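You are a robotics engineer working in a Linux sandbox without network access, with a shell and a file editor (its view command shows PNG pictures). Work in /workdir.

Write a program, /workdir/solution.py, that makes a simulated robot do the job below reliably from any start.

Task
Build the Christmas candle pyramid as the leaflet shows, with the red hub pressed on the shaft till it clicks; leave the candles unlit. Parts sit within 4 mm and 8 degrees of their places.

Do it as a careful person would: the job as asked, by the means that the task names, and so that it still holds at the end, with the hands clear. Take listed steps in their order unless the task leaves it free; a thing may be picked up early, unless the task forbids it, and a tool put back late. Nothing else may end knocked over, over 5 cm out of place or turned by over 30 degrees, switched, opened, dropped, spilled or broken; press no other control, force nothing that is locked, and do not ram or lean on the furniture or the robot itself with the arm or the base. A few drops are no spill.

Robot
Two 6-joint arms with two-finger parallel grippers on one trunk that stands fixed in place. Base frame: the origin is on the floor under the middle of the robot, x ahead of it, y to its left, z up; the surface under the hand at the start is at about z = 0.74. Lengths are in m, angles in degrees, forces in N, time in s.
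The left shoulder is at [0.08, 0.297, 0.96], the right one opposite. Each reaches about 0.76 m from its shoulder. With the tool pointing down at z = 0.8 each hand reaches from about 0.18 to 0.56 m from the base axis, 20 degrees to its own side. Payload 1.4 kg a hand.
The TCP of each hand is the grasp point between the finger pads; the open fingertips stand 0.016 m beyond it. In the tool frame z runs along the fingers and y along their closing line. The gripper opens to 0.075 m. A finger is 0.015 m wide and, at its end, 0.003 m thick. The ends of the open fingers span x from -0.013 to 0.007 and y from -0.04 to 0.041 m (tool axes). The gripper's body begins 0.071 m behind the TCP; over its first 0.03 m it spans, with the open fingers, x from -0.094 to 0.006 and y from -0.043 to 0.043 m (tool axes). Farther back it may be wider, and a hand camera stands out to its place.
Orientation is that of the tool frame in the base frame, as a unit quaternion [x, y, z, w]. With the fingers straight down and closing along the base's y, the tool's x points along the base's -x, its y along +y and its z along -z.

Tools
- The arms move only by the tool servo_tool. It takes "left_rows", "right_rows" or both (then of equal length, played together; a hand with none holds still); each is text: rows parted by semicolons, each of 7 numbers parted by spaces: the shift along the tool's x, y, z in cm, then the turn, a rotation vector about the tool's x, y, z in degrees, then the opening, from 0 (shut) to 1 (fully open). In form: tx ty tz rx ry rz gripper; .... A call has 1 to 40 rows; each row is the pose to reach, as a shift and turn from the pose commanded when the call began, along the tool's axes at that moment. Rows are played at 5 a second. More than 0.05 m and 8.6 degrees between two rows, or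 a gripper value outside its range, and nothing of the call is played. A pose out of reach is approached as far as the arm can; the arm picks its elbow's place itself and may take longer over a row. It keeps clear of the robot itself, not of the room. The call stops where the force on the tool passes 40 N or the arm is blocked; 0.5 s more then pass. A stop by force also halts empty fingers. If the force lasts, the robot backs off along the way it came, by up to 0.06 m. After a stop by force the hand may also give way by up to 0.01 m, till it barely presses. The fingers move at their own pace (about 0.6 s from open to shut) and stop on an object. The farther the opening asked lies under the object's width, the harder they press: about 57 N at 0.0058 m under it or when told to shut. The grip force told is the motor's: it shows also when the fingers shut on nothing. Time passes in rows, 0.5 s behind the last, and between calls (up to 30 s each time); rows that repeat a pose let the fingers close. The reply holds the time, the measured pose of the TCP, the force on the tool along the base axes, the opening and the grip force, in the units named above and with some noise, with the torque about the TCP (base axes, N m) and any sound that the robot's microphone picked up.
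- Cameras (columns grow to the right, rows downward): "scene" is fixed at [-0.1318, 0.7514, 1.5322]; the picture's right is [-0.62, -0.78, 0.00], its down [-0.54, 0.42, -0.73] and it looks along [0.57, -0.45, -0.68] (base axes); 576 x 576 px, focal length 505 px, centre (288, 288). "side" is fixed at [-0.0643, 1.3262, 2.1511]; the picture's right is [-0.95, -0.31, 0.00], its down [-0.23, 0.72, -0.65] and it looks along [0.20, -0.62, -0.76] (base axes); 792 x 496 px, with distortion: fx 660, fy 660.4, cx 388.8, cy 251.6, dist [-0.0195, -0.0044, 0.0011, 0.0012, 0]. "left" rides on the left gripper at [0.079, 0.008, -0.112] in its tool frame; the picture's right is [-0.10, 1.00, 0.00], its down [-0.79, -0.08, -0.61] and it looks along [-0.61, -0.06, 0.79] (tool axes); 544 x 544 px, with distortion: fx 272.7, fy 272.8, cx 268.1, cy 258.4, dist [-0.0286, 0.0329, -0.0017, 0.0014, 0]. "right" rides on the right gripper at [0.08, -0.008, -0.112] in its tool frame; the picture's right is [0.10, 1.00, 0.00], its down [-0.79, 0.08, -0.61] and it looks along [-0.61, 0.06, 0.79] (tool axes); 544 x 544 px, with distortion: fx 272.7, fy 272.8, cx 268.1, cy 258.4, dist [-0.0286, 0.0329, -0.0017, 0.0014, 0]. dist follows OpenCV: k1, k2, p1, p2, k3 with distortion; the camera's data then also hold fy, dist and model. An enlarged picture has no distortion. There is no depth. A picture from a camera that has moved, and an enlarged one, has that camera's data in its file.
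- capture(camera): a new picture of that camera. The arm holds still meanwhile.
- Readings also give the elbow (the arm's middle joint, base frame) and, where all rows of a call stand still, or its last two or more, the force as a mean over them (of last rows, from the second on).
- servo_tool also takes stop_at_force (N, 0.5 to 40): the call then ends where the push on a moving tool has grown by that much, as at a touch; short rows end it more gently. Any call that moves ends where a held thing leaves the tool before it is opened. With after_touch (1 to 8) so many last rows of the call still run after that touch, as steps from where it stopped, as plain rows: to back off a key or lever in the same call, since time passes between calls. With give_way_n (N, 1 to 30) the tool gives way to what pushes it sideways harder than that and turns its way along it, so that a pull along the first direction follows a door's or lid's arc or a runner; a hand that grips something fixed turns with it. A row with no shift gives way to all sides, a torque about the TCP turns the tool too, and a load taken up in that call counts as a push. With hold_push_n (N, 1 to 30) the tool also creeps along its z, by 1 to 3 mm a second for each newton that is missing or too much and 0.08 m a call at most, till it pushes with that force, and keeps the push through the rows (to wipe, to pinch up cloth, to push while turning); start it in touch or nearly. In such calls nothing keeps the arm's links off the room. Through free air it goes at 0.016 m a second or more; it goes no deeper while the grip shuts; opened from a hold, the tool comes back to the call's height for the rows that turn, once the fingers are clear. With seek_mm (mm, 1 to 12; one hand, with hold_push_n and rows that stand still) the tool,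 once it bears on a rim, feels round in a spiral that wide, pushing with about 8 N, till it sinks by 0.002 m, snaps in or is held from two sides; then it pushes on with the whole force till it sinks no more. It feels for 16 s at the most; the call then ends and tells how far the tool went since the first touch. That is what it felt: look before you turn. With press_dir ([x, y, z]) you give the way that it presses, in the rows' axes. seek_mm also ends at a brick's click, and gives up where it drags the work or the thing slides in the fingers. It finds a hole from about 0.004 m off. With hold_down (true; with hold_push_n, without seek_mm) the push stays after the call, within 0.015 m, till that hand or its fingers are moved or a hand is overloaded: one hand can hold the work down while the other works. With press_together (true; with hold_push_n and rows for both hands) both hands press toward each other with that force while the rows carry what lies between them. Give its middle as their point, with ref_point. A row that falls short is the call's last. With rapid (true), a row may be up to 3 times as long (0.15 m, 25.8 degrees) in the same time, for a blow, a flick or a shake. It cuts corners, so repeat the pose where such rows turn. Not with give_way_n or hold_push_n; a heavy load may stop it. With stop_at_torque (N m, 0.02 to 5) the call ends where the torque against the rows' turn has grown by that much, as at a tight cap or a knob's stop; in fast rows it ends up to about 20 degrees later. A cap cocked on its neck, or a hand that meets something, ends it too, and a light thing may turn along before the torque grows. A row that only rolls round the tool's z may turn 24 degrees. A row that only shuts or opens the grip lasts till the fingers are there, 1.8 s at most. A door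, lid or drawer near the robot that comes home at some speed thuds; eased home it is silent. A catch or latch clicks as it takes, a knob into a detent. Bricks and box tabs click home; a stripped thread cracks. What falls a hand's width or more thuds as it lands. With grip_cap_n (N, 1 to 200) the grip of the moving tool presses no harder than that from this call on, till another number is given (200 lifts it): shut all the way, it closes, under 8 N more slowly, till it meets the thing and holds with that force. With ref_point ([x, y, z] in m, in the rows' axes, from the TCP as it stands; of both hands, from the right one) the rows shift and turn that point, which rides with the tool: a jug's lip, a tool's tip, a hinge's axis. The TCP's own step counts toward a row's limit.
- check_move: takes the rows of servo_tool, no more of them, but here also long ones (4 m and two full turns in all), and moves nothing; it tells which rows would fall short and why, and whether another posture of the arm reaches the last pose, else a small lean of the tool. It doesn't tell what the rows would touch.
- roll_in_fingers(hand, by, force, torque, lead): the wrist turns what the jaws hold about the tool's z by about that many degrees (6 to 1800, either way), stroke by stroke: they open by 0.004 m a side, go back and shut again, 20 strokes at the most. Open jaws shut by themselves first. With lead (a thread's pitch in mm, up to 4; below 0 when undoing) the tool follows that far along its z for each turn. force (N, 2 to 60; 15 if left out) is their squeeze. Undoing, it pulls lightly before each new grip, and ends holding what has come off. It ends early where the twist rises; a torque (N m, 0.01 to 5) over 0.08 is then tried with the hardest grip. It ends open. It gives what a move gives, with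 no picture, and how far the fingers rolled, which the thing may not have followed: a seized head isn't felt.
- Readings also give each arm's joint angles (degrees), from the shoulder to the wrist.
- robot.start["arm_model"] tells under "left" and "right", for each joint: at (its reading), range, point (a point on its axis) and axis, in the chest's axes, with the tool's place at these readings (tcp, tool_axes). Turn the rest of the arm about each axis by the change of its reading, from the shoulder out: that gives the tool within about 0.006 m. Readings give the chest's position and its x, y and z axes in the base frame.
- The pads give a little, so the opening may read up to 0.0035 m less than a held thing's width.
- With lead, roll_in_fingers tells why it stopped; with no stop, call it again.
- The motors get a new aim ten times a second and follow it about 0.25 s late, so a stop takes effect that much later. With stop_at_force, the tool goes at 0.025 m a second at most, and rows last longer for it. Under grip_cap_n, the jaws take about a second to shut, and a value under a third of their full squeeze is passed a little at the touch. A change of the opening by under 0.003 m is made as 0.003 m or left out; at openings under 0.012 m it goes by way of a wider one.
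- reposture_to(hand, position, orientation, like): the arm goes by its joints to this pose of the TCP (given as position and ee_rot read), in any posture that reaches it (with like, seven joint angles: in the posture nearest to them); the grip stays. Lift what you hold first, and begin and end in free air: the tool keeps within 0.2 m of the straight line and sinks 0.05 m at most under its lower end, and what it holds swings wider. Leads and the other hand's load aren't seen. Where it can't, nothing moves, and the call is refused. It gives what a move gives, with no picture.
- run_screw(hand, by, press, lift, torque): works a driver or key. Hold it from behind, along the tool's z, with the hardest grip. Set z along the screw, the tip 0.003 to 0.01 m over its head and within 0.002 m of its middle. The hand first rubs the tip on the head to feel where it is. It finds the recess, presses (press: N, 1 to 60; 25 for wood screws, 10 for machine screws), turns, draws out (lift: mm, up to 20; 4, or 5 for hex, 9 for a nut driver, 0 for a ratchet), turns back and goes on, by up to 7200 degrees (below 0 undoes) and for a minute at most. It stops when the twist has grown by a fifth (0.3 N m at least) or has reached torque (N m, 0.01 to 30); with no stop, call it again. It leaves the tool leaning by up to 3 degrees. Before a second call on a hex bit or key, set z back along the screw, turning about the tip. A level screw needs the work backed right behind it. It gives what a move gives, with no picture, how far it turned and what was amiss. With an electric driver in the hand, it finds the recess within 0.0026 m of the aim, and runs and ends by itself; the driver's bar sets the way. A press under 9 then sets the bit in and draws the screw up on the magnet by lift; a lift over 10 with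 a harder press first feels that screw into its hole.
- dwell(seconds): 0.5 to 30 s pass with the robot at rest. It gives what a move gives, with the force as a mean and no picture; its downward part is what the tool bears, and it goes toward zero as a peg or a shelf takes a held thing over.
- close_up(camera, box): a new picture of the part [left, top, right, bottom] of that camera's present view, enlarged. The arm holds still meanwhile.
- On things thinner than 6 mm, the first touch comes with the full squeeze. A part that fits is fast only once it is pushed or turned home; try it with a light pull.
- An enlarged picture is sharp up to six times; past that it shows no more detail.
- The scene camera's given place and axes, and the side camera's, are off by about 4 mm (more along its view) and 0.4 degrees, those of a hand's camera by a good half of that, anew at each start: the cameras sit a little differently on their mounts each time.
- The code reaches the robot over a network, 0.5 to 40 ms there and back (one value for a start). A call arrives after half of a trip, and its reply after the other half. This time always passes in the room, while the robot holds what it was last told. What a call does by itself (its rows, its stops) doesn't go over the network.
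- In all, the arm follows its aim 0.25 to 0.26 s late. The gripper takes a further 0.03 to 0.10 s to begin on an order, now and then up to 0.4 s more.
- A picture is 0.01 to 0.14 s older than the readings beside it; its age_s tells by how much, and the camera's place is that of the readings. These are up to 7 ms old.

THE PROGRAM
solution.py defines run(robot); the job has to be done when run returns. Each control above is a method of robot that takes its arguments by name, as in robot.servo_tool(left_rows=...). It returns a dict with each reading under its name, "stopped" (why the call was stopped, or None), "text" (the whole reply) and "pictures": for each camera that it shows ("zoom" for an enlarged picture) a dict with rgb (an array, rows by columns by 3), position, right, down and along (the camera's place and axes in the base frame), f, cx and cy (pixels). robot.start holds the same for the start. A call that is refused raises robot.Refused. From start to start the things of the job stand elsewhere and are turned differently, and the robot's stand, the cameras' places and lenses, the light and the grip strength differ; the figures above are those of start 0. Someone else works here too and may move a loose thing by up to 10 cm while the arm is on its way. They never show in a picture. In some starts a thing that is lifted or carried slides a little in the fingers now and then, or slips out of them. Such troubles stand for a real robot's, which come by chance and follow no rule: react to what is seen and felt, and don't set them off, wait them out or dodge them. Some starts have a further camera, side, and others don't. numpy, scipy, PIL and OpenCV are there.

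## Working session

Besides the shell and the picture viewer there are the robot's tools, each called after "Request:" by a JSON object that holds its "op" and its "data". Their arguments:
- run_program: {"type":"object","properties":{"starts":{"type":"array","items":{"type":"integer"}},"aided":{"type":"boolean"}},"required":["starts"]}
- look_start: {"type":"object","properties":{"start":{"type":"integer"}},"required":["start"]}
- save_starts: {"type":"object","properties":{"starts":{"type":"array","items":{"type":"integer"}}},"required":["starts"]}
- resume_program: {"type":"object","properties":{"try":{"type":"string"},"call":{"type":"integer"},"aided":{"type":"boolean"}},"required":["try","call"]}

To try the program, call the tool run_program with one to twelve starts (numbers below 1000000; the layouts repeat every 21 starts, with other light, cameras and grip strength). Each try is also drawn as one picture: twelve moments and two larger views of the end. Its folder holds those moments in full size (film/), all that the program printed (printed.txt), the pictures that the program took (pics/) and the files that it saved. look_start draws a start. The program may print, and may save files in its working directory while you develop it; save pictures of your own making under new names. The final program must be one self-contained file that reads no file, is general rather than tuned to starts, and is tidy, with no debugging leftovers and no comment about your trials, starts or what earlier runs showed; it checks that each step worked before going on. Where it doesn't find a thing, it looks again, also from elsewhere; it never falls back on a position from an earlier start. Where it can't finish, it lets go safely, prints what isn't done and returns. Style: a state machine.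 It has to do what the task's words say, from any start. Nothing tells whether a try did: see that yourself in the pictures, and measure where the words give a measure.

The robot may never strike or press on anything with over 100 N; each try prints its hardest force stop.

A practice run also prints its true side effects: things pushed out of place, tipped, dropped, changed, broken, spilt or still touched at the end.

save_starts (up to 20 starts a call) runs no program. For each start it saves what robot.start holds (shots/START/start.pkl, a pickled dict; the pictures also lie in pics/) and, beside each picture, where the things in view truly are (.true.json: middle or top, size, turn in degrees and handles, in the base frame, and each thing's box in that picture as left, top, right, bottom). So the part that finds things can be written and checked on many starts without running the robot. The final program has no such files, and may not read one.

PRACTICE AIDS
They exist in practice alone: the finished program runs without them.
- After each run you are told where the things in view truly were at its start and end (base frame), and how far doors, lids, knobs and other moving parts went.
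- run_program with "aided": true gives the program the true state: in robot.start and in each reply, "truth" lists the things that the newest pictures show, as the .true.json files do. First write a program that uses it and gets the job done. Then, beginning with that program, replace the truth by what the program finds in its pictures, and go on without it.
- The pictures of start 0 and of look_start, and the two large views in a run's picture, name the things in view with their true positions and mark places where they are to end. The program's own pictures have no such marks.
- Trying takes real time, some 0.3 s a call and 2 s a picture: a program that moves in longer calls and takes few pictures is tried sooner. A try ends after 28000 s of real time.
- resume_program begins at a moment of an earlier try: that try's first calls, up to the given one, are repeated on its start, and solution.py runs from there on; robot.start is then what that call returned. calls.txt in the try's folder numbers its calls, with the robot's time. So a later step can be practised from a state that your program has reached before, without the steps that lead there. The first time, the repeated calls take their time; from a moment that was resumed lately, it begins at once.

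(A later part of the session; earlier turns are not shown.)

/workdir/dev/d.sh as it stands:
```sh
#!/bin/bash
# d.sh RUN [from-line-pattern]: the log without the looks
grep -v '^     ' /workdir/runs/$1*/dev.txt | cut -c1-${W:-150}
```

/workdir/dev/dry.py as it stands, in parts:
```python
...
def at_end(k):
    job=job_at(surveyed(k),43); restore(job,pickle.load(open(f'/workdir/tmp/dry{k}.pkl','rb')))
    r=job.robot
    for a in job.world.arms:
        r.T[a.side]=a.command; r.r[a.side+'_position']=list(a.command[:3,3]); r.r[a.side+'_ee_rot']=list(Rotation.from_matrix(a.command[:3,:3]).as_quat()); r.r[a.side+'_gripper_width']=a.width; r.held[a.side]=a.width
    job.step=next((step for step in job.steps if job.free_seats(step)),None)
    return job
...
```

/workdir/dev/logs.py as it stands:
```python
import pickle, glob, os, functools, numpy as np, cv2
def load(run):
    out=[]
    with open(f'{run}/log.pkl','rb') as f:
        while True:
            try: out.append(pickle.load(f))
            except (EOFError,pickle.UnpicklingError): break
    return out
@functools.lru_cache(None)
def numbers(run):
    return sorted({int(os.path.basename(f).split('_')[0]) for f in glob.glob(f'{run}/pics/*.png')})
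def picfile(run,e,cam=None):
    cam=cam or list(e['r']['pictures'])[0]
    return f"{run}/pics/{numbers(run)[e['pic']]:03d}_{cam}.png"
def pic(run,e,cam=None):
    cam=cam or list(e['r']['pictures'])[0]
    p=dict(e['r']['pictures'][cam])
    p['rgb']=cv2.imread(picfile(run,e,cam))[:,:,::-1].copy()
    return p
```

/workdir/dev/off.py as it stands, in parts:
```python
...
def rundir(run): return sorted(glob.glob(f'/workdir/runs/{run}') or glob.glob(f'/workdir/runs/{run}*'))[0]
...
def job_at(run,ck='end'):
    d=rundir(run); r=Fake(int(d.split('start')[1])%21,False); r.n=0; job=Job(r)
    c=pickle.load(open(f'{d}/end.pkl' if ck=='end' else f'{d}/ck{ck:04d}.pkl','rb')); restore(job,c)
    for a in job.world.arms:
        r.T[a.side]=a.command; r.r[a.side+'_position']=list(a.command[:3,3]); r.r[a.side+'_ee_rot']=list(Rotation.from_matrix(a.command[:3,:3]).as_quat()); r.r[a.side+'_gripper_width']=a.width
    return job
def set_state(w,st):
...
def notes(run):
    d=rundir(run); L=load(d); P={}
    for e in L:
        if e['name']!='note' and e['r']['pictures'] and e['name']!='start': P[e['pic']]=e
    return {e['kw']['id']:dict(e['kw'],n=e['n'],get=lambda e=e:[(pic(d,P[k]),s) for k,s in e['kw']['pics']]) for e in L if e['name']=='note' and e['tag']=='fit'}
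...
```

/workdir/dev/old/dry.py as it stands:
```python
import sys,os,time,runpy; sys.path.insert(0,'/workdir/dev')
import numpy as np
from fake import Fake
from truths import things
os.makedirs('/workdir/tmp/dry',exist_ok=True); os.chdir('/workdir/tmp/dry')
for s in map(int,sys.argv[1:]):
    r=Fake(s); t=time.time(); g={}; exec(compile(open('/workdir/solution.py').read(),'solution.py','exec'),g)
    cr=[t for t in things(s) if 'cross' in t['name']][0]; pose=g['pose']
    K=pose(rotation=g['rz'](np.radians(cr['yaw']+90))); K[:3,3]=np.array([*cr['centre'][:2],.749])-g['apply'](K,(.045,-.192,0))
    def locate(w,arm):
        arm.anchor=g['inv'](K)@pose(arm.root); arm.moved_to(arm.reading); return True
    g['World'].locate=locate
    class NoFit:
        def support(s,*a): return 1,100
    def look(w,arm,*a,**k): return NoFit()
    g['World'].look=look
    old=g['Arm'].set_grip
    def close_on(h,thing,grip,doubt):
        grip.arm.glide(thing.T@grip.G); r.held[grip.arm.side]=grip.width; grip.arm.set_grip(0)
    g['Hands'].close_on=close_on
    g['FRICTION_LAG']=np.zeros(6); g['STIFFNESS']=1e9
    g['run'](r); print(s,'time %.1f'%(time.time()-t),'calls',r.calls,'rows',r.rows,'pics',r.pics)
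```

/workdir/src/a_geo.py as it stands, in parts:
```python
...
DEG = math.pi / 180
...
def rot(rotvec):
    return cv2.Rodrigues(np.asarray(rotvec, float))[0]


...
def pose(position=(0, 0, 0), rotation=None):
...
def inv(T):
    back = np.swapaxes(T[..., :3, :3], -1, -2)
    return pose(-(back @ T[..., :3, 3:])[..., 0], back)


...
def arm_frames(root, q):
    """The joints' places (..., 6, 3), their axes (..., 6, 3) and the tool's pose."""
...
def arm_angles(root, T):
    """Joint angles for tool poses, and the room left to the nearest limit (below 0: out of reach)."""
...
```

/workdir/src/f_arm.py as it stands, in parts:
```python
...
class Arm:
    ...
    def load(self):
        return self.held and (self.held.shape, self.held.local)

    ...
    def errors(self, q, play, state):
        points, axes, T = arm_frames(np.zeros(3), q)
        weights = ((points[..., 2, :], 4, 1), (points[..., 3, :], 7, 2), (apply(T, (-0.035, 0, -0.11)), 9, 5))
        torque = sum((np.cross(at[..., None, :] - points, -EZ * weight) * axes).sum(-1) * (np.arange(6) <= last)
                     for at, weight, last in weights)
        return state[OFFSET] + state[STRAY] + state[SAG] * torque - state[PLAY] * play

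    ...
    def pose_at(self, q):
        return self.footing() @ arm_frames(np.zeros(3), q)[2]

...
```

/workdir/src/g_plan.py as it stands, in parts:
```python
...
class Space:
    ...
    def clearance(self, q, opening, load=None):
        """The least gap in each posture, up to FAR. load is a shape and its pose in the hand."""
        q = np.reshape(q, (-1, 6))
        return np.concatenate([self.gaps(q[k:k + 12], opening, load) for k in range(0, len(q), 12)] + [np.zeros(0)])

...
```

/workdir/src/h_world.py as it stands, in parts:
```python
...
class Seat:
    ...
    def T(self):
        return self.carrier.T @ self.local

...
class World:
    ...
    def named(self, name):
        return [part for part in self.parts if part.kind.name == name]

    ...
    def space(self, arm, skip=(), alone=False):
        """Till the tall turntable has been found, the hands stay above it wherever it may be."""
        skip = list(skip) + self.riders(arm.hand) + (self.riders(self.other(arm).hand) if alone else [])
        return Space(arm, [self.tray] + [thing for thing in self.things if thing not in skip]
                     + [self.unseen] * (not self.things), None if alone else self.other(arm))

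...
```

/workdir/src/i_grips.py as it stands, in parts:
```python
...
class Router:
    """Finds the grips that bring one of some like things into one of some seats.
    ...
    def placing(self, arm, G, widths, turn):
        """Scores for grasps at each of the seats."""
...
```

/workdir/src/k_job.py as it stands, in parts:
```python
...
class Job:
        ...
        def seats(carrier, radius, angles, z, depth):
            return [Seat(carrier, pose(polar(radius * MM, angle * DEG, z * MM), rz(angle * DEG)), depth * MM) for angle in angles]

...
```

Request:
{"op": "run_program", "data": {"starts": [12,9]}}

```text
start 12: the program ran to its end; ended at 704 s after 689 calls; force stops 0; side effects: none; picture: runs/028_start12/film.png
truly, at the start (base frame, m): eight-sided pyramid base middle [0.52, 0.16, 0.758], turned -90.0 degrees; white turntable middle [0.565, -0.159, 0.84], turned -90.0 degrees; wooden snowman middle [0.358, 0.216, 0.781], turned -90.0 degrees; wooden fir tree middle [0.292, 0.22, 0.773], turned 0.0 degrees; wooden fir tree middle [0.363, -0.082, 0.782], turned -168.0 degrees; turned pillar middle [0.432, 0.022, 0.819], turned -90.0 degrees; turned pillar middle [0.432, -0.024, 0.819], turned -90.0 degrees; turned pillar middle [0.432, -0.07, 0.819], turned -90.0 degrees; turned pillar middle [0.432, -0.116, 0.819], turned -90.0 degrees; top cross middle [0.565, -0.032, 0.761], turned -90.0 degrees; fan paddle middle [0.433, 0.48, 0.771], turned -90.0 degrees; fan paddle middle [0.466, 0.383, 0.756], turned -164.0 degrees; fan paddle middle [0.298, 0.334, 0.756], turned 9.0 degrees; fan paddle middle [0.588, 0.497, 0.766], turned 109.0 degrees; fan paddle middle [0.569, 0.405, 0.771], turned -90.0 degrees; fan paddle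 middle [0.569, 0.33, 0.771], turned -90.0 degrees
truly, at the end (base frame, m): eight-sided pyramid base middle [0.519, 0.16, 0.758], turned -83.0 degrees; white turntable middle [0.517, 0.159, 0.845], turned -60.0 degrees; wooden snowman middle [0.488, 0.142, 0.8], turned -54.0 degrees; wooden fir tree middle [0.518, 0.195, 0.805], turned -3.0 degrees; wooden fir tree middle [0.548, 0.142, 0.805], turned -134.0 degrees; turned pillar middle [0.453, 0.192, 0.828], turned -60.0 degrees; turned pillar middle [0.551, 0.226, 0.826], turned -39.0 degrees; turned pillar middle [0.582, 0.127, 0.827], turned -38.0 degrees; turned pillar middle [0.485, 0.095, 0.826], turned -49.0 degrees; top cross middle [0.516, 0.159, 0.9], turned -60.0 degrees; fan paddle middle [0.433, 0.48, 0.771], turned -90.0 degrees; fan paddle middle [0.466, 0.383, 0.756], turned -164.0 degrees; fan paddle middle [0.298, 0.334, 0.756], turned 9.0 degrees; fan paddle middle [0.589, 0.497, 0.766], turned 110.0 degrees; fan paddle middle [0.569, 0.405, 0.771], turned -90.0 degrees; fan paddle middle [0.569, 0.33, 0.771], turned -90.0 degrees
seated 12 troubles 1 calls 689

start 9: the program ran to its end; ended at 95 s after 60 calls; force stops 0; side effects: pyramid turntable is still touched; picture: runs/028_start9/film.png
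truly, at the start (base frame, m): eight-sided pyramid base middle [0.52, 0.06, 0.758], turned -90.0 degrees; white turntable middle [0.565, -0.259, 0.84], turned -90.0 degrees; wooden snowman middle [0.325, 0.208, 0.778], turned -14.0 degrees; wooden fir tree middle [0.29, 0.139, 0.773], turned -115.0 degrees; wooden fir tree middle [0.314, -0.174, 0.782], turned -164.0 degrees; turned pillar middle [0.432, -0.078, 0.819], turned -90.0 degrees; turned pillar middle [0.432, -0.124, 0.819], turned -90.0 degrees; turned pillar middle [0.432, -0.17, 0.819], turned -90.0 degrees; turned pillar middle [0.432, -0.216, 0.819], turned -90.0 degrees; top cross middle [0.565, -0.132, 0.761], turned -90.0 degrees; fan paddle middle [0.349, 0.436, 0.756], turned -48.0 degrees; fan paddle middle [0.433, 0.305, 0.771], turned -90.0 degrees; fan paddle middle [0.433, 0.23, 0.771], turned -90.0 degrees; fan paddle middle [0.495, 0.384, 0.771], turned 118.0 degrees; fan paddle middle [0.569, 0.305, 0.771], turned -90.0 degrees; fan paddle middle [0.569, 0.23, 0.771], turned -90.0 degrees
truly, at the end (base frame, m): eight-sided pyramid base middle [0.52, 0.096, 0.758], turned -100.0 degrees; white turntable middle [0.463, 0.032, 0.84], turned 172.0 degrees; wooden snowman middle [0.325, 0.208, 0.778], turned -14.0 degrees; wooden fir tree middle [0.29, 0.139, 0.773], turned -115.0 degrees; wooden fir tree middle [0.314, -0.174, 0.782], turned -164.0 degrees; turned pillar middle [0.425, -0.069, 0.82], turned -75.0 degrees; turned pillar middle [0.432, -0.124, 0.819], turned -90.0 degrees; turned pillar middle [0.432, -0.17, 0.819], turned -90.0 degrees; turned pillar middle [0.432, -0.216, 0.819], turned -90.0 degrees; top cross middle [0.572, -0.102, 0.761], turned -85.0 degrees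; fan paddle middle [0.349, 0.436, 0.756], turned -48.0 degrees; fan paddle middle [0.433, 0.305, 0.771], turned -90.0 degrees; fan paddle middle [0.433, 0.23, 0.771], turned -90.0 degrees; fan paddle middle [0.495, 0.384, 0.771], turned 118.0 degrees; fan paddle middle [0.569, 0.305, 0.771], turned -90.0 degrees; fan paddle middle [0.569, 0.23, 0.771], turned -90.0 degrees
seated 0 troubles 1 calls 60
```

```bash
cd /workdir; W=170 dev/d.sh 028_start12 | grep -v '^   found\|^==\|eyes\|\[\] turn 0' | cut -c1-150; echo; dev/d.sh 028_start9 | grep -v '^   found'
```

```text
   route turntable 12.7 [('right', 48, array([ 2.,  1., 97.]))] turn 0 0.4s
   grasp miss [0.67 0.45 1.66]
   width 6.8 8.0
   put right lean 48 [ 0.03 -0.11  6.  ] 12.7
   at [ -1.5    0.73 -14.5 ] [-0.01  0.38  0.  ] short [ 1.58 -0.82 -1.19] [-7.58 -6.13 -0.32]
   at [ 1.02  2.36 -6.  ] [ 0.34 -0.18 -0.  ] short [ 1.43  0.88 -1.33] [0.1 0.7 0.5]
   at [-0.18  0.36 -7.61] [0.2  0.08 0.  ] short [ 1.6  -0.15 -2.49] [-1.59 -2.6   0.71]
   at [0.48 0.25 5.15] [ 0.3  -0.24 -0.  ] short [ 1.21 -0.15  0.12] [ 3.39  3.81 -0.02]
   at [ 0.47  0.2  12.05] [ 0.25 -0.2  -0.  ] short [2.11 0.19 0.88] [ 0.01 -0.08  5.  ]
   final [0.5  0.4  0.11] [ 0.14 -0.12 -0.  ] at [-0.5  -0.4   5.89]
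   route snowman 11.6 [('left', 15, array([ 0.,  0., 45.]))] turn 0 0.7s
   grasp miss [1.3  1.73 1.04]
   grasp miss [ 0.46 -0.28  0.03]
   width 20.1 22.0
   facing 0.4 0.1 yaw 119
   route snowman 11.3 [('left', 15, array([-0.,  0., 45.])), ('right', 135, array([-0., -1., 18.])), ('left', 48, array([ 1., -0., 45.]))] turn 0 2.1s
   grasp miss [-0.37 -0.83  0.52]
   width 25.9 28.0
   facing 0.8 0.8 yaw -128
   route snowman 12.7 [('right', 134, array([ 0.,  1., 18.])), ('left', 48, array([ 1., -0., 45.]))] turn 0 0.3s
   grasp miss [-0.82  0.91  0.44]
   width 20.2 22.0
   facing 3.6 1.2 yaw 83
   route snowman 11.0 [('left', 47, array([ 0.,  1., 44.])), ('right', 120, array([-1.,  0., 18.])), ('left', 54, array([ 1., -0., 45.]))] turn 0 2.6s
   grasp miss [1.26 0.97 0.23]
   width 25.9 28.0
   facing 3.6 3.3 yaw 105
   route snowman 11.8 [('right', 120, array([ 1., -0., 17.])), ('left', 54, array([ 0., -1., 45.]))] turn 0 0.3s
   grasp miss [ 2.04 -2.43 -0.39]
   grasp miss [ 2.25 -0.59  0.09]
   grasp miss [0.96 2.59 0.7 ]
   grasp miss [1.7  2.29 0.41]
   width 20.5 22.0
   facing 11.9 -0.7 yaw 99
   put left lean 53 [-33.59 -11.91  21.9 ] 11.9
   at [  1.04  -1.63 -15.69] [-0.58 -0.25 -0.03] short [ 1.36  0.29 -1.87] [-3.2  -0.18  0.17]
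   at [ 1.67 -0.9  -6.39] [-0.13 -0.26  0.12] short [ 1.72 -0.3  -1.55] [-0.02 -0.    2.8 ]
   at [ 0.48 -0.37  4.2 ] [-0.23 -0.93 -0.91] short [ 0.79 -0.28  0.19] [ 2.8  -1.82 -1.48]
   at [ 0.11 -1.07  6.91] [-0.03 -0.7  -0.71] short [ 1.62 -0.21  0.34] [-1.14  0.5   5.29]
   facing 18.5 -3.6 yaw -160
   final [-0.46  0.16 -0.14] [ 0.21  0.11 -2.62] at [-34.61  -0.29  16.14]
   route tree 12.5 [('left', 0, array([ 0.,  0., 37.]))] turn 0 1.5s
   grasp miss [-0.97 -1.26  0.33]
   width 22.599999999999998 24.0
   put left lean 1 [ 8.2  34.09 21.97] 13.0
   at [  1.99   0.39 -17.15] [-0.8   0.86 -0.01] short [ 1.24 -1.1  -1.62] [-9.89  1.68  0.31]
   at [ 0.52 -0.14 -6.3 ] [-0.26  0.56  0.  ] short [-0.16 -1.07 -0.94] [-0.72 -0.5   1.19]
   at [ 3.02 -0.75 -0.18] [-1.11  0.14 -0.01] short [ 2.23 -0.22 -3.  ] [ 7.03 -0.68  6.47]
   at [ 2.49 -0.93 -4.57] [ 0.84 -0.16  0.01] short [ 2.28 -1.23 -0.68] [-9.08  1.48 -0.39]
   at [ 1.19  0.03 -4.56] [ 0.15 -0.2   0.  ] short [ 1.05 -1.18 -0.34] [-8.79  1.38 -0.08]
   at [ 2.46 -1.08  5.59] [-0.29 -0.33 -0.01] short [ 2.4  -2.06  0.65] [ 7.61  0.63 -0.72]
   at [ 0.5  -0.4   6.56] [-0.99  0.59 -0.02] short [ 1.21 -1.79  1.19] [-9.51  0.88  2.21]
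   final [ 0.03 -0.2  -0.32] [-0.24  0.05 -0.  ] at [17.54 30.51 16.32]
   route tree 10.9 [('right', 54, array([-2.,  2., 50.]))] turn 0 1.0s
   grasp miss [ 1.48 -0.81 -0.02]
   width 16.5 18.000000000000004
   put right lean 55 [ 26.66 -22.75  22.12] 11.8
   at [ -0.29  -0.89 -20.62] [-0.33  0.27 -0.01] short [ 0.82 -1.47 -4.69] [-6.8  -5.    0.14]
   at [ 0.58  0.47 -6.91] [ 0.3  -0.05  0.  ] short [ 0.64 -0.99 -2.88] [-3.3  -1.4   0.07]
   at [-1.27 -1.48 -0.26] [-0.09  0.38 -0.  ] short [-0.35 -1.32 -4.03] [-4.81 -4.1   1.06]
   at [ 1.51 -2.57 -7.86] [-0.15  0.13 -0.  ] short [ 0.65 -1.59 -3.87] [ 0.38 -0.2   2.5 ]
   at [ 0.82  1.23 -4.85] [ 0.04 -0.14  0.  ] short [ 1.43 -0.95 -2.08] [ 1.7   1.1  -0.29]
   at [0.15 0.11 4.83] [ 0.2  -0.15  0.  ] short [ 1.25 -0.67  0.13] [ 4.81  3.   -0.86]
   at [0.86 0.63 6.64] [1.04 1.16 0.  ] short [ 1.75 -0.65  0.97] [0.17 1.3  2.9 ]
   final [-0.05 -0.57 -0.24] [-0.08 -0.07  0.  ] at [ 17.74 -29.8   16.24]
   route pillar 13.0 [('left', 30, array([  0.,  -0., 118.]))] turn 0 1.8s
   grasp miss [ 0.18 -2.1   2.68]
   grasp miss [-0.   -2.04  2.17]
   grasp miss [-0.16  1.44  1.23]
   width 14.0 16.0
   put left lean 30 [ 52.07 -51.58   7.75] 13.0
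   at [  2.89  -1.43 -17.09] [0.33 0.73 0.  ] short [ 2.69 -1.8  -1.54] [-0.91 -0.09  1.29]
   at [ 1.6  -1.27 -7.78] [0.04 0.06 0.  ] short [ 1.72 -0.56 -2.43] [-2.98  1.73 -0.12]
   at [ 0.06 -0.24  5.18] [-0.05 -0.07 -0.  ] short [ 0.38 -0.59  0.06] [0.5  0.09 0.4 ]
   at [ 0.28 -0.2  10.23] [-0.05 -0.21 -0.  ] short [ 0.79 -0.28  0.08] [ 4.93 -1.67  7.43]
   final [-0.03 -0.1   0.58] [ 0.12  0.   -0.  ] at [ 52.   -51.88   7.42]
   route pillar 13.0 [('left', 18, array([  0.,  -0., 118.]))] turn 0 1.3s
   grasp miss [-0.86 -0.81  1.08]
   width 14.1 16.0
   put left lean 18 [51.88 52.23  7.84] 13.0
   at [ -0.82   1.67 -17.64] [0.28 0.91 0.  ] short [-1.03  0.57 -1.32] [-9.36  2.1  -2.37]
   at [ 0.16  1.43 -6.98] [ 0.24  0.28 -0.  ] short [ 0.48  0.9  -2.47] [ 1.79 -0.42  1.01]
   at [-0.36 -0.27  3.39] [-0.04  0.2   0.  ] short [ 0.16 -0.55 -0.64] [-1.8  -0.58 -0.92]
   at [ 0.16 -0.38 10.34] [0.04 0.25 0.  ] short [0.72 0.43 0.74] [-5.61  0.85  2.06]
   final [ 0.12 -0.37  0.58] [-0.   -0.12 -0.  ] at [51.85 52.35  7.42]
   route pillar 13.0 [('left', 30, array([-0.,  0., 68.]))] turn 0 1.3s
   grasp miss [-0.25 -0.33  1.18]
   width 14.0 15.0
   put left lean 31 [-51.84 -52.06   7.89] 13.0
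   at [  1.98   0.76 -14.57] [0.27 1.   0.  ] short [1.96 0.24 1.33] [ 4.88 -3.05 -1.17]
   at [ 0.39 -1.5  -6.1 ] [-0.1   0.15  0.  ] short [ 1.31 -0.   -1.  ] [-1.99  1.22  0.29]
   at [-0.13 -0.21  4.47] [ 0.15 -0.18 -0.  ] short [0.6  0.37 0.58] [ 4.68 -1.95 -0.47]
   at [ 0.07 -0.22 10.18] [-0.06  0.14  0.  ] short [ 1.36 -0.6   0.45] [ 1.64 -1.43  5.41]
   final [-0.22 -0.23  0.68] [0.07 0.21 0.  ] at [-51.75 -51.75   7.32]
   route pillar 13.0 [('left', 18, array([ -0.,   0., 118.]))] turn 0 0.7s
   grasp miss [-0.2  -2.64  1.65]
   grasp miss [-0.99  0.99  0.92]
   width 14.1 16.0
   put left lean 18 [-51.87  52.35   7.96] 13.0
   at [  1.7    0.25 -17.87] [ 0.35  0.11 -0.  ] short [ 0.2  -0.29 -0.49] [0.69 0.59 1.81]
   at [ 1.44 -0.11 -5.12] [-0.11  0.03  0.  ] short [ 1.43 -0.9  -0.51] [0.5  0.79 1.21]
   at [ 0.26 -0.31  4.44] [-0.17 -0.3   0.  ] short [-0.08 -0.52  0.73] [ 1.99 -0.42  0.12]
   at [ 0.17 -0.27 10.37] [-0.07 -0.1   0.  ] short [ 0.56 -0.55  0.74] [ 3.23 -0.75  6.33]
   final [-0.09 -0.16  0.64] [ 0.28  0.21 -0.  ] at [-51.88  52.13   7.36]
   route cross 12.4 [('left', 42, array([-2.,  1., 23.]))] turn 0 0.4s
   grasp miss [ 0.27 -1.32  1.56]
   width 26.0 27.400000000000002
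   put left lean 42 [  0.39   0.11 133.84] 13.0
   at [  2.52   0.35 -13.33] [-0.28 -0.16 -0.63] short [3.52 0.47 2.56] [ 6.08 -1.46  0.05]
   at [ 2.24 -1.36 -4.69] [-0.1  -0.5   0.06] short [ 2.1  -0.8   0.19] [-0.91  0.01  0.89]
   at [ 0.73 -1.53 -5.37] [-0.12 -0.22 -0.09] short [ 1.8  -1.3  -0.17] [-3.77  1.94 -1.53]
   at [1.66 0.29 4.77] [-0.23 -0.31  0.15] short [ 2.33 -0.93  1.52] [ 2.39 -0.63  0.72]
   at [-2.16  0.89 14.37] [ 0.58  2.27 -0.13] short [-2.48  0.32 -2.65] [ 1.53 -0.93  6.61]
   at [-2.71  0.9  14.38] [-0.26 -1.74  0.  ] short [-4.22  1.87 -7.16] [-3.35 -0.11 15.47]
   at [-3.91  1.26 12.5 ] [0.18 0.48 2.36] short [-5.74  3.21 -7.86] [-6.77  1.72 19.44]
   at [-10.78   3.58  15.28] [ 0.19  3.85 -0.45] short [-9.69  3.09 -8.34] [-4.06  1.69 18.67]
   at [-0.51  0.1  -4.47] [-0.48 -0.89 -0.23] short [ 1.92 -0.92  0.46] [ 0.49 -1.6  -1.1 ]
   at [-3.91  1.4  -0.41] [-0.15  0.52  0.06] short [-0.7  -0.43 -3.11] [-2.79  1.23 -0.12]
   at [ 0.04  0.53 -3.01] [-0.2  -0.79  0.06] short [ 1.5  -0.24  2.17] [-2.47  0.73 -2.82]
   at [-6.37  2.14 -0.35] [-0.4  -0.71 -0.39] short [-0.47 -0.15 -1.88] [ 1.27 -1.62  1.21]
   at [ 0.85  1.52 -3.47] [-0.71 -1.26 -0.01] short [ 3.28 -0.16  2.91] [ 4.79 -1.35 -0.36]
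   at [ 0.31 -1.17  2.41] [-0.12 -0.55  0.09] short [ 2.32 -1.08  1.61] [ 4.5  -0.65 -0.46]
   at [ 1.73 -0.44 14.52] [0.39 0.92 0.02] short [1.46 0.1  1.71] [ 1.47 -0.32  3.11]
   at [ 7.77 -2.53 35.97] [-0.74 -2.92  2.49] short [ 8.65 -2.65 12.98] [ 4.47 -1.35  1.54]
   at [ 5.78 -0.77 -5.1 ] [-1.58 -3.41 -4.25] short [ 8.65 -2.75 13.1 ] [ 4.47 -1.35  1.54]
   at [ 1.37 -1.71 -4.72] [-0.08 -0.72 -0.43] short [ 3.01 -0.1   2.03] [ 4.59 -1.65 -0.86]
   at [ 1.06 -1.76  3.92] [-0.2  -0.44 -0.17] short [ 3.15 -1.4   3.04] [ 3.09 -1.33 -0.57]
   at [ 0.77 -0.54 10.89] [-0.14 -0.5   0.06] short [ 3.16 -0.99  3.31] [ 1.68 -0.52  1.51]
   final [ 1.05 -0.37  0.6 ] [0.06 0.07 0.04] at [ -1.05   0.37 133.39]
   route candle 12.9 [('left', 36, array([-0., -0., 56.]))] turn 0 5.1s
   grasp miss [-2.09  0.63  1.39]
   width 12.6 14.0
   put left lean 37 [-84.54  -0.31   5.97] 13.0
   at [  3.88  -1.19 -15.54] [0.17 0.56 0.  ] short [ 2.68 -1.68  0.19] [-3.5   0.94  0.77]
   at [ 0.21 -1.32 -5.36] [0.11 0.32 0.  ] short [ 0.73 -0.8  -0.95] [-3.09  0.93  0.47]
   at [ 0.32 -0.37  4.12] [0.04 0.2  0.  ] short [ 0.43  0.26 -0.06] [ 4.9  -1.75 -2.16]
   at [ 0.18 -0.31 12.02] [-0.1   0.37  0.  ] short [1.28 0.   0.72] [ 1.34 -1.23  4.51]
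   final [ 0.15 -0.22 -0.36] [ 0.28  0.31 -0.  ] at [-85.15   0.22   6.36]
   route candle 12.9 [('left', 15, array([-0.,  0., 56.]))] turn 0 3.8s
   grasp miss [-0.52  0.32  1.66]
   width 12.6 14.0
   put left lean 19 [ 0.74 84.69  5.87] 12.8
   at [  1.72  -2.14 -15.87] [ 2.43 -0.68 -0.  ] short [ 3.35 -1.45  0.2 ] [3.81 1.46 0.44]
   at [ 4.06  1.17 -2.9 ] [ 0.13 -0.3  -0.  ] short [ 2.84 -1.6   1.95] [ 5.72  0.74 -0.95]
   at [ 1.69  0.5  -4.88] [-0.07  0.05  0.  ] short [ 2.56 -1.33  0.56] [-6.51 -0.73 -0.26]
   at [-0.56  0.35  2.06] [0.   0.36 0.  ] short [ 0.87 -1.14 -0.09] [0.49 0.09 0.8 ]
   at [ 0.05 -0.13 11.86] [ 0.32  0.36 -0.  ] short [ 1.32 -0.43  0.95] [5.07 1.13 4.95]
   final [-0.34  0.15 -0.65] [ 0.38  0.41 -0.  ] at [ 0.34 84.85  6.65]
   route candle 12.7 [('right', 42, array([ 0., -0., 56.]))] turn 0 2.5s
   grasp miss [ 0.99 -1.35  2.27]
   grasp miss [0.89 0.45 0.94]
   width 12.8 14.0
   put right lean 43 [  0.48 -85.16   5.77] 12.6
   at [ -1.53   0.37 -18.46] [-2.08  0.61  0.  ] short [ 0.89 -0.86 -1.72] [-7.5  -4.3   0.63]
   at [ 0.87 -0.62 -7.58] [-0.24  0.23  0.  ] short [ 2.03 -1.77 -2.75] [-3.29 -2.6  -0.63]
   at [-0.31 -0.36  3.23] [ 0.2   0.19 -0.  ] short [ 1.17 -1.33 -0.9 ] [-5.7  -5.1   0.55]
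   at [ 0.33  0.2  11.73] [-0.25 -0.06  0.  ] short [ 2.04 -1.26  0.08] [-5.42 -3.9   1.95]
   final [ 0.3  -0.32 -0.06] [-0.78 -0.32  0.  ] at [ -0.3  -84.68   6.06]
   route candle 10.3 [('left', 15, array([ 0.,  0., 56.]))] turn 75 5.4s
   stroke base cross left lean 18 z 26 75 [0. 0. 0.] share 1.00 12.9
   grasp miss [-1.56 -0.24  1.08]
   width 27.7 27.400000000000002
   steered 71.06158749975413 [-2.04  4.1   0.  ] [-6.47  3.76  1.66]
!! trouble Lost(<<run_path>.Thing object at 0x7f108594af90>) base

== survey call 0
== choose call 43
== plan call 43
   route turntable 13.0 [('right', 42, array([ 1.,  0., 97.]))] turn 0 0.4s
== take call 43
   grasp miss [ 1.27 -1.49  1.47]
   width 6.8 8.0
== plan call 54
   route turntable 12.9 [] turn 0 0.0s
== put call 54
   put right lean 42 [-0.08  0.11  6.  ] 12.9
   eyes 2 [array([ 0.61,  0.29, -0.73]), array([ 0.04, -0.89, -0.45])] 0.2762443726277297
!! trouble Lost(<<run_path>.Thing object at 0x7fbc198a7770>) turntable
== recover call 60
```

View /workdir/runs/028_start12/film.png

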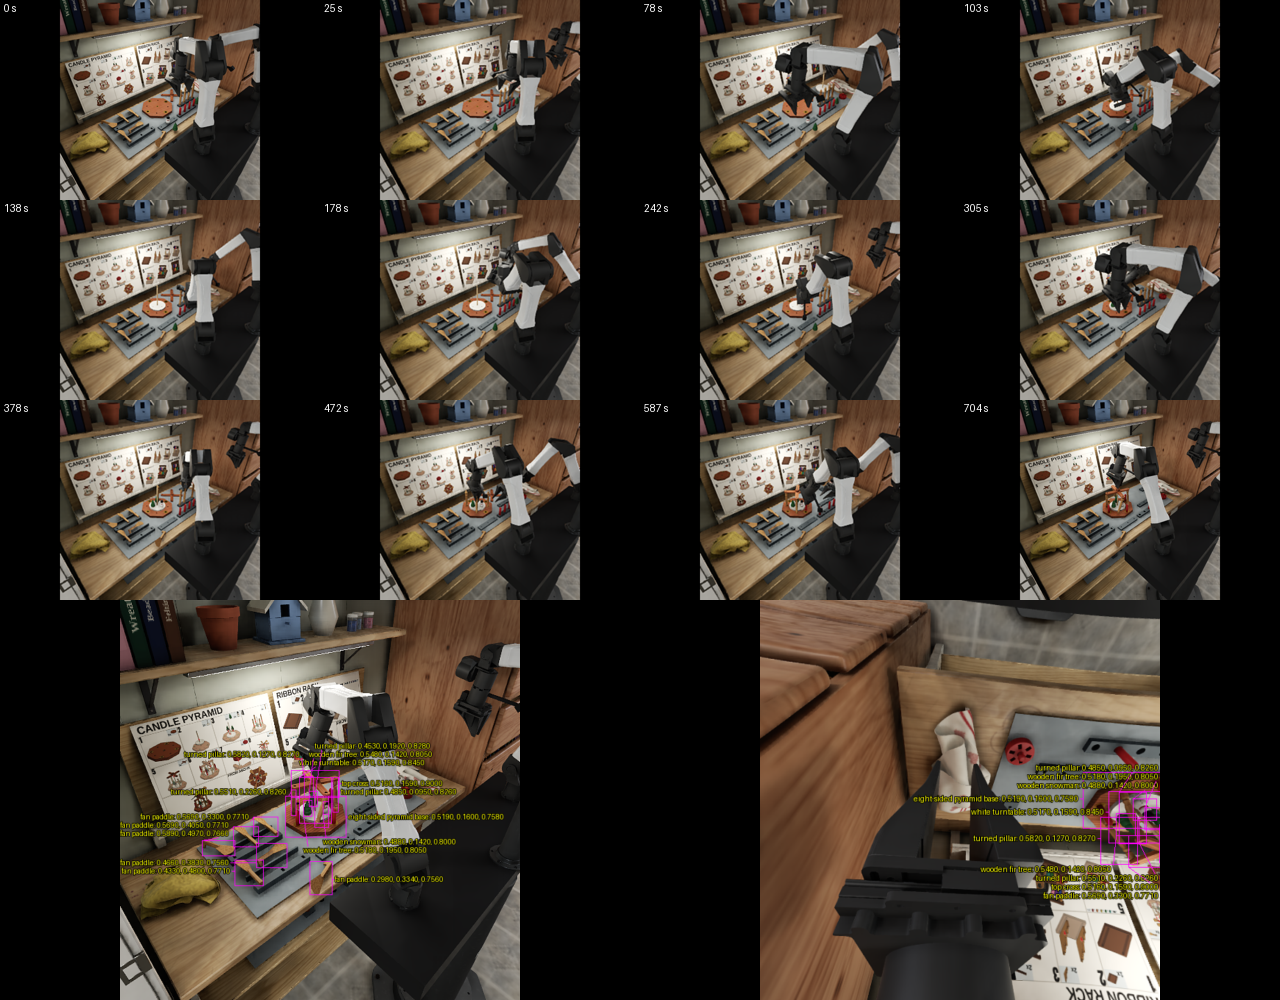

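```bash
cd /workdir/dev && python3 - <<'E'
from base import *
for d in ('028_start12',):
    L=load('/workdir/runs/'+d); c=collections.defaultdict(list)
    for e in L:
        if e['name'] not in('note','start'): c[e['name']].append(e['dt'])
    for k,v in c.items(): print(k,len(v),'%.0f s'%sum(v),'%.2f'%np.mean(v))
    print('rows',sum(len(list(e['kw'].values())[0].split(';')) for e in L if e['name']=='servo_tool'))
E
cd ../runs; stat -c '%y %n' 028_start12/{look001.jpg,dev.txt,film.png} 028_start9/{look001.jpg,dev.txt,film.png}; ls --time-style=full-iso -l 028_start12/ck* | head -3; tail -22 028_start9/dev.txt | cut -c1-170
```

```text
servo_tool 260 911 s 3.50
capture 186 122 s 0.66
close_up 243 136 s 0.56
rows 2278
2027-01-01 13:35:10.997964692 +0000 028_start12/look001.jpg
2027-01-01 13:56:23.992765519 +0000 028_start12/dev.txt
1970-01-01 00:00:00.000000000 +0000 028_start12/film.png
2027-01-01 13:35:11.548830243 +0000 028_start9/look001.jpg
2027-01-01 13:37:23.444746752 +0000 028_start9/dev.txt
1970-01-01 00:00:00.000000000 +0000 028_start9/film.png
-rw-r--r-- 1 agent agent 62824 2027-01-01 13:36:30.976682759 +0000 028_start12/ck0043.pkl
-rw-r--r-- 1 agent agent 62826 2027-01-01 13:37:45.232597789 +0000 028_start12/ck0083.pkl
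-rw-r--r-- 1 agent agent 62828 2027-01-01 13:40:30.545897784 +0000 028_start12/ck0196.pkl
== choose call 43
== plan call 43
   route turntable 13.0 [('right', 42, array([ 1.,  0., 97.]))] turn 0 0.4s
== take call 43
     look 15 tray 0.94/160 | r  -0.8  -1.3   0.0  -0.1   0.0  -0.1 m1
       turntable 0.94/426   0.4  -0.2  -0.2   0.0   0.2   0.0 | sd   1.1   0.3   0.7   0.2   0.3   0.8
     look 16 tray 0.84/155 | r   0.2   1.1  -0.0  -0.0   0.0   0.1 m1
       turntable 0.88/373   0.1  -0.1  -0.0   0.0  -0.0  -0.0 | sd   0.9   0.2   0.5   0.1   0.2   0.6
   grasp miss [ 1.27 -1.49  1.47]
   width 6.8 8.0
     look 17 tray 0.92/103 | r  -0.7  -0.1  -0.6  -0.0   0.1  -0.0 m1
       turntable 0.95/310  -0.1   0.8   0.2   0.4   0.4  -0.0 | sd   0.2   0.1   0.5   0.5   0.3   0.5
== plan call 54
   route turntable 12.9 [] turn 0 0.0s
== put call 54
   put right lean 42 [-0.08  0.11  6.  ] 12.9
   eyes 2 [array([ 0.61,  0.29, -0.73]), array([ 0.04, -0.89, -0.45])] 0.2762443726277297
     look 18 tray 0.76/673 | r  -0.7  -0.8   0.2   0.1   0.0   0.0 m1 | l  -0.1   1.8  -0.9   0.0   0.2   0.1 m4
       turntable 0.12/665   8.2   3.9  -9.4  -1.7   6.2   1.1 | sd   0.6   0.5   0.9   1.0   0.5   1.0
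       base      0.05/679  -1.9   1.2   0.0   0.0  -0.0   2.1 | sd   0.4   0.5   0.1   0.0   0.0   0.3
!! trouble Lost(<<run_path>.Thing object at 0x7fbc198a7770>) turntable
== recover call 60
```

View /workdir/runs/028_start9/film.png

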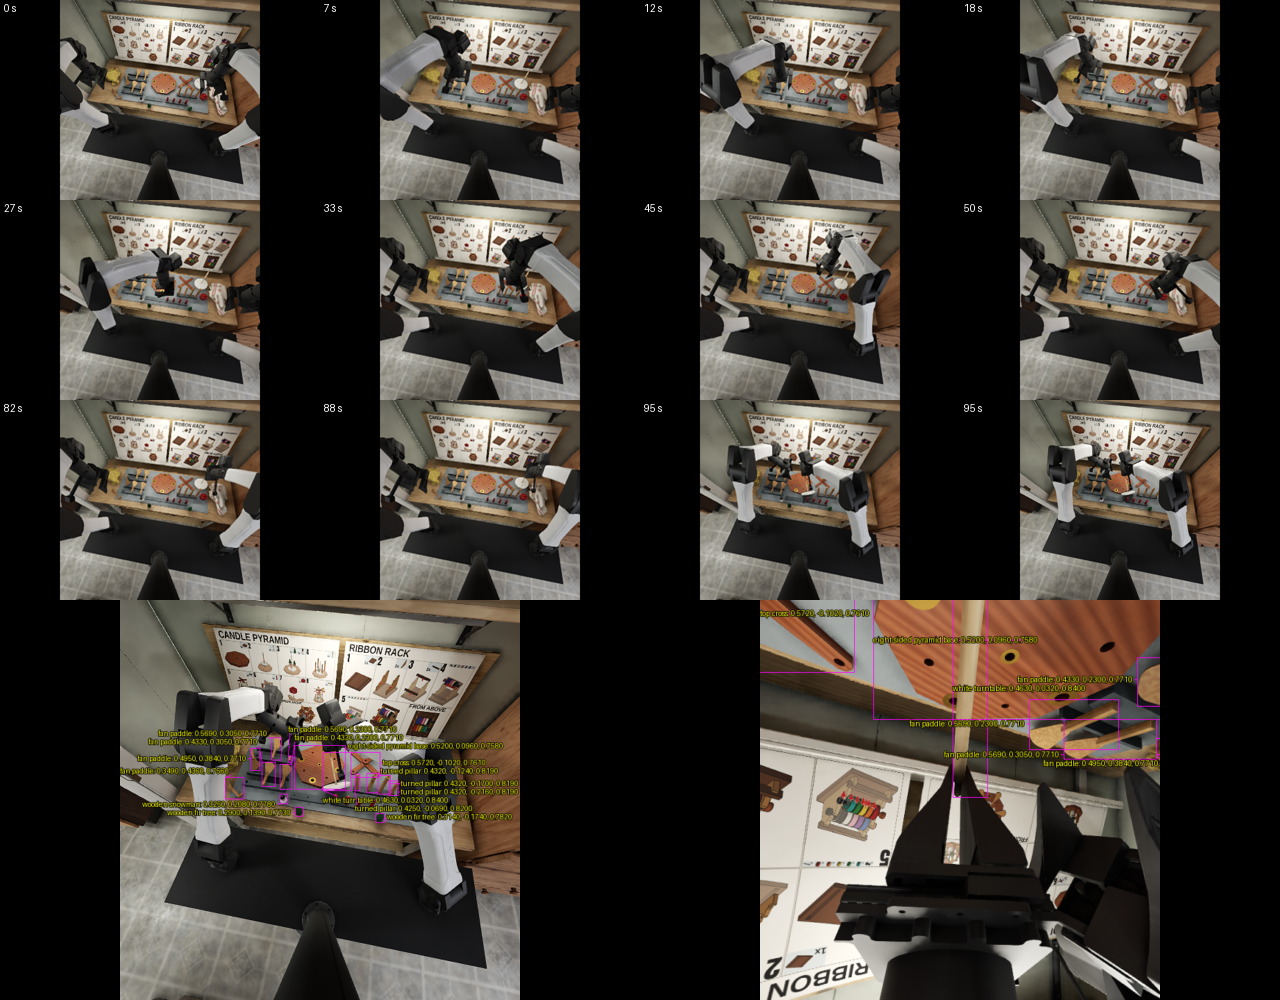

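```bash
cd /workdir/dev && export OMP_NUM_THREADS=1 OPENBLAS_NUM_THREADS=1 && cat > t1.py <<'E'
from off import *
job=job_at('028_start9',43); w=job.world; N=notes('028_start9'); set_state(w,N[17]['after']); a=w.arms[1]; a.state=N[17]['after']['arms'][1]['state']
L=[e for e in load(rundir('028_start9')) if e['name']=='servo_tool' and e['n']>50]
for e in L: print(e['n'],list(e['kw'])[0],len(list(e['kw'].values())[0].split(';')),e['r']['stopped'],e['r']['right_contact_force'],e['r']['right_gripper_width'],e['r']['right_grip_force'],e['r']['text'][-200:].split('\n')[-1])
e=[e for e in L if e['n']==55][0]
st=N[17]['after']['arms'][1]; cmd=arm_frames(a.root,st['cmd'])[2]
rows=np.array([[float(v) for v in r.split()] for r in e['kw']['right_rows'].split(';')])
sp=w.space(a)
for r in rows:
    q=arm_angles(a.root,cmd@pose(r[:3]/100,rot(r[3:6]*DEG)))[0]; q=q+a.errors(q,np.zeros(6),a.state); T=a.pose_at(q)@a.held.local
    print(T[:3,3]*1000,T[:3,2],sp.clearance([q],a.width,a.load())*1000)
E
python3 t1.py; cat lk.py; rm -f ../tmp/a.png; python3 lk.py 028_start9 17 18
```

```text
51 right_rows 2 None [-4.3, -0.4, -0.7] 0.0068 50.0 head pan, tilt: [9.8, 64.1]
52 right_rows 6 None [-0.8, -0.9, -2.7] 0.0068 49.8 head pan, tilt: [9.8, 64.1]
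55 right_rows 15 None [-6.0, -7.1, 0.8] 0.0068 50.3 head pan, tilt: [9.8, 64.1]
56 left_rows 14 None [0.4, 0.0, 2.1] 0.0068 49.9 head pan, tilt: [9.8, 64.2]
[  26.78 -313.12   48.13] [0.02 0.01 1.  ] [17.]
[   7.86 -308.78   69.56] [0.02 0.01 1.  ] [17.]
[   7.86 -308.78   69.56] [0.02 0.01 1.  ] [17.]
[  15.01 -286.09   68.08] [0.02 0.01 1.  ] [17.]
[  20.96 -262.54   66.3 ] [0.03 0.01 1.  ] [17.]
[  25.61 -238.2    64.21] [0.03 0.01 1.  ] [17.]
[  28.89 -213.17   61.82] [0.03 0.01 1.  ] [17.]
[  30.73 -187.53   59.14] [0.02 0.01 1.  ] [17.]
[  31.06 -161.39   56.17] [0.02 0.01 1.  ] [17.]
[  29.84 -134.85   52.92] [0.02 0.01 1.  ] [17.]
[  27.02 -108.02   49.41] [0.02 0.01 1.  ] [17.]
[ 22.56 -81.01  45.64] [0.01 0.01 1.  ] [17.]
[ 16.43 -53.93  41.61] [0.01 0.01 1.  ] [17.]
[  8.62 -26.92  37.35] [0.01 0.   1.  ] [17.]
[-0.89 -0.09 32.87] [0. 0. 1.] [17.]
import sys,cv2,glob,numpy as np
run=glob.glob(f'/workdir/runs/{sys.argv[1]}*')[0] if sys.argv[1][0].isdigit() else sys.argv[1]; size=int(sys.argv[2]); cols=int(sys.argv[3]); ims=[]
for a in sys.argv[4:]:
    if a[0]=='p':
        ims.append(cv2.imread(glob.glob(f'{run}/pics/{int(a[1:]):03d}_*.png')[0])); continue
    k,*w=a.split('.'); im=cv2.imread(f'{run}/look{int(k):03d}.jpg'); n=im.shape[1]//im.shape[0]
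    for i in (map(int,w) if w else range(n)):
        t=im[:,i*im.shape[0]:(i+1)*im.shape[0]].copy(); cv2.putText(t,f'{k}.{i}',(4,20),0,.7,(0,255,255),2); ims.append(t)
ims=[cv2.resize(i,(size,size),interpolation=cv2.INTER_AREA) for i in ims]; ims+=[ims[0]*0]*(-len(ims)%cols)
cv2.imwrite('/workdir/tmp/a.png',np.vstack([np.hstack(ims[k:k+cols]) for k in range(0,len(ims),cols)]))Traceback (most recent call last):
  File "/workdir/dev/lk.py", line 9, in <module>
    ims=[cv2.resize(i,(size,size),interpolation=cv2.INTER_AREA) for i in ims]; ims+=[ims[0]*0]*(-len(ims)%cols)
                                                                                     ~~~^^^
IndexError: list index out of range
```

```bash
cd /workdir/dev && rm -f ../tmp/a.png; python3 lk.py 028_start9 420 3 17 18 && python3 - <<'E'
from base import *
L=[e for e in load('/workdir/runs/028_start9') if e['name']=='servo_tool' and e['n'] in (52,55)]
for e in L: print(e['r']['text'][:600])
E
```

```text
time_s: 87.9
left_position: [0.2308, 0.379, 1.0202]
left_ee_rot: [-0.009, 0.998, 0.001, 0.056]
left_contact_force: [0.4, 0.1, -0.3]
left_wrist_torque: [-0.01, -0.03, 0.03]
left_gripper_width: 0.075
left_grip_force: 0.1
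left_joint angles: [-22.1, -14.0, 0.0, 106.9, 81.2, 87.8, -21.0]
left_elbow: [0.019, 0.283, 1.216]
right_position: [0.5601, -0.2574, 0.8758]
right_ee_rot: [-0.066, 0.928, 0.041, 0.364]
right_contact_force: [-0.8, -0.9, -2.7]
right_wrist_torque: [-0.02, -0.06, 0.04]
right_gripper_width: 0.0068
right_grip_force: 49.8
right_joint angles: [3.5, 28.2, 0.0, 101.6, 7.5, 85.3, -2.8]
rig
time_s: 91.7
left_position: [0.2308, 0.379, 1.0202]
left_ee_rot: [-0.009, 0.998, 0.001, 0.056]
left_contact_force: [-0.3, -0.6, -0.2]
left_wrist_torque: [0.05, -0.02, 0.02]
left_gripper_width: 0.075
left_grip_force: 0.0
left_joint angles: [-22.1, -14.0, 0.0, 106.9, 81.2, 87.8, -21.0]
left_elbow: [0.019, 0.283, 1.216]
right_position: [0.5171, 0.0567, 0.8903]
right_ee_rot: [-0.152, 0.914, 0.064, 0.371]
right_contact_force: [-6.0, -7.1, 0.8]
right_wrist_torque: [-0.23, -0.11, 0.08]
right_gripper_width: 0.0068
right_grip_force: 50.3
right_joint angles: [41.0, 44.3, 0.0, 71.8, 21.8, 105.0, 16.3]
ri
```

View /workdir/tmp/a.png

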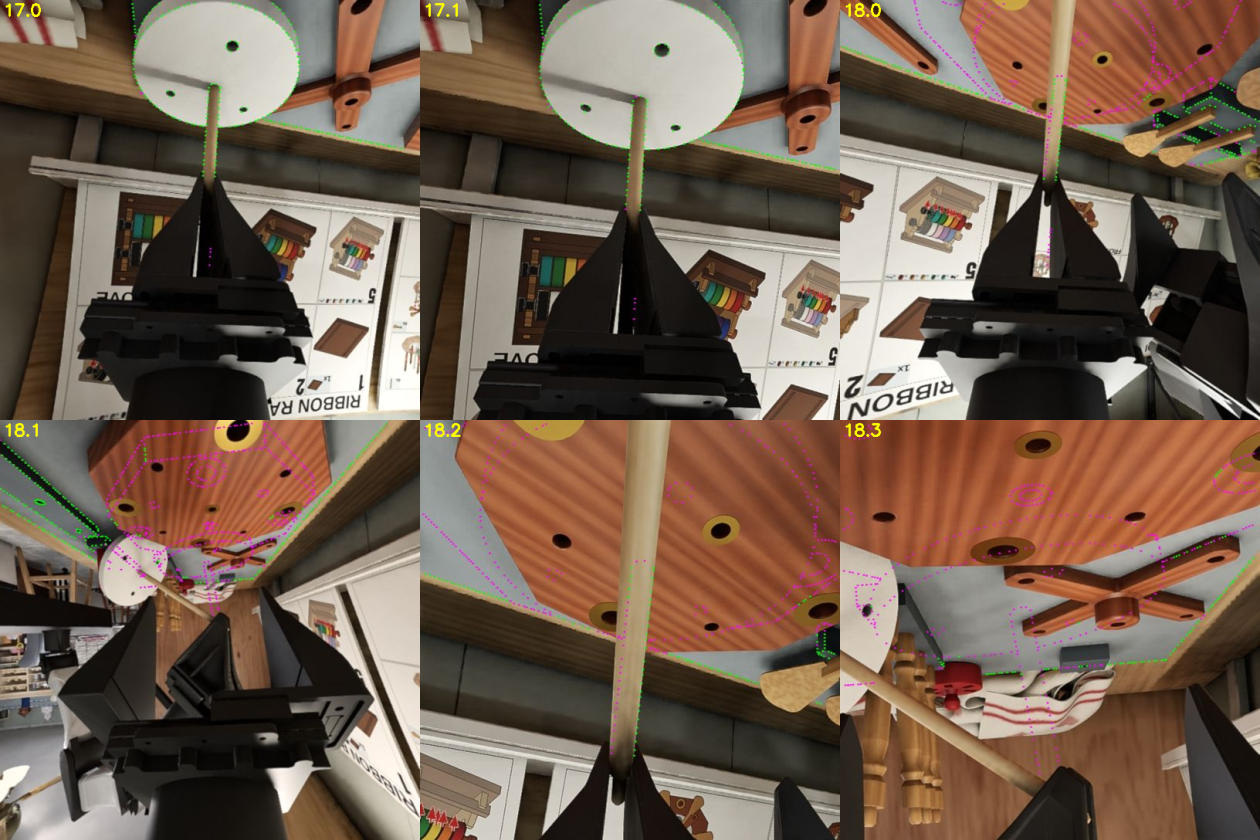

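```bash
cd /workdir/dev && export OMP_NUM_THREADS=1 OPENBLAS_NUM_THREADS=1 && stat -c '%y %n' ../runs/027_*/dev.txt | cut -c12-19,36- | sort | tr '\n' ' '; cat > t1.py <<'E'
from dry import *
for L in map(int,sys.argv[1:]):
  job=at_end(L); w=job.world; job.step=job.steps[5]
  for p in w.named('paddle')+w.named('hub')+w.named('candle'): p.known=False; p.seat=None
  c=w.named('candle')[0]; c.parent=None
  for a in w.arms: a.held=None
  for dx in (0,-.03):
    job.base.local=pose((dx,0,0)); R=Router(w,[c],job.step.seats[:1],job.base); k=R.kind; s=''
    for th in range(-90,91,15):
        v=[R.placing(a,k.grasps,k.widths,th*DEG).max()*1000 for a in w.arms]; v=[x+(1.5+abs(th*DEG))*(th!=0) if x>0 else 0 for x in v]
        s+=' %2.0f%s'%(max(v),'lr'[int(np.argmax(v))]) if max(v)>0 else '   .'
    print('%2d'%L,'kit %.0f %3.0f'%tuple(inv(job.world.arms[0].stand)[:2,3]*1000),'%3d'%(dx*1000),s,flush=True)
E
echo; echo "                  " $(seq -f '%3g' -90 15 90); (python3 t1.py 0 1 2 3 > ../tmp/o1 & python3 t1.py 6 12 16 18 > ../tmp/o2; wait); cat ../tmp/o1 ../tmp/o2
```

```text
13:01:43 ../runs/027_start14/dev.txt 13:01:45 ../runs/027_start19/dev.txt 13:01:46 ../runs/027_start15/dev.txt 13:01:49 ../runs/027_start18/dev.txt 13:02:04 ../runs/027_start12/dev.txt 13:02:07 ../runs/027_start17/dev.txt 13:02:09 ../runs/027_start13/dev.txt 13:02:10 ../runs/027_start8/dev.txt 13:02:11 ../runs/027_start16/dev.txt 13:02:13 ../runs/027_start20/dev.txt 
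                   -90 -75 -60 -45 -30 -15 0 15 30 45 60 75 90
 0 kit 502 212   0  13r 12r 11r  6l  4l   .   .   .   .  6l 12l 13l 13l
 0 kit 502 212 -30  13l 12r 11r  6r  6l  6l  5l  6l  6l 10l 13l 13l 13l
 1 kit 460  11   0  13r 13r 11r  5r   .   .   .   .   .  5l 11l 13l 13l
 1 kit 460  11 -30  13r 13r 13r 11r  4r   .   .   .  5l 11l 13l 13l 13l
 2 kit 516  59   0  12r 12r 10r  5r   .   .   .   .   .  5l 11l 13l 13l
 2 kit 516  59 -30  13r 12r 12r 10r  4r   .   .   .  5l 10l 13l 13l 13l
 3 kit 586 214   0  13r 11r  4r   .   .   .   .   .   .   .  7l 12l 13l
 3 kit 586 214 -30  13r 12r  9r   .   .   .   .   .   .   . 10l 12l 13l
 6 kit 583 161   0  12r 11r   .   .   .   .   .   .   .   .  9l 12l 13l
 6 kit 583 161 -30  12r 11r  6r   .   .   .   .   .   .  6l 11l 12l 13l
12 kit 513 166   0  13r 12r 11r  4r   .   .   .   .   .  6l 12l 13l 13l
12 kit 513 166 -30  13r 12r 11r  7r   .   .   .   .   . 10l 13l 13l 13l
16 kit 571   5   0  12r 12r 10r   .   .   .   .   .   .   . 10l 11l 12l
16 kit 571   5 -30  13r 12r 12r 10r   .   .   .   .   .  8l 10l 12l 12l
18 kit 558  52   0  12r 12r  9r   .   .   .   .   .   .   . 11l 12l 13l
18 kit 558  52 -30  12r 12r 10r  3r   .   .   .   .   . 10l 12l 13l 13l
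```

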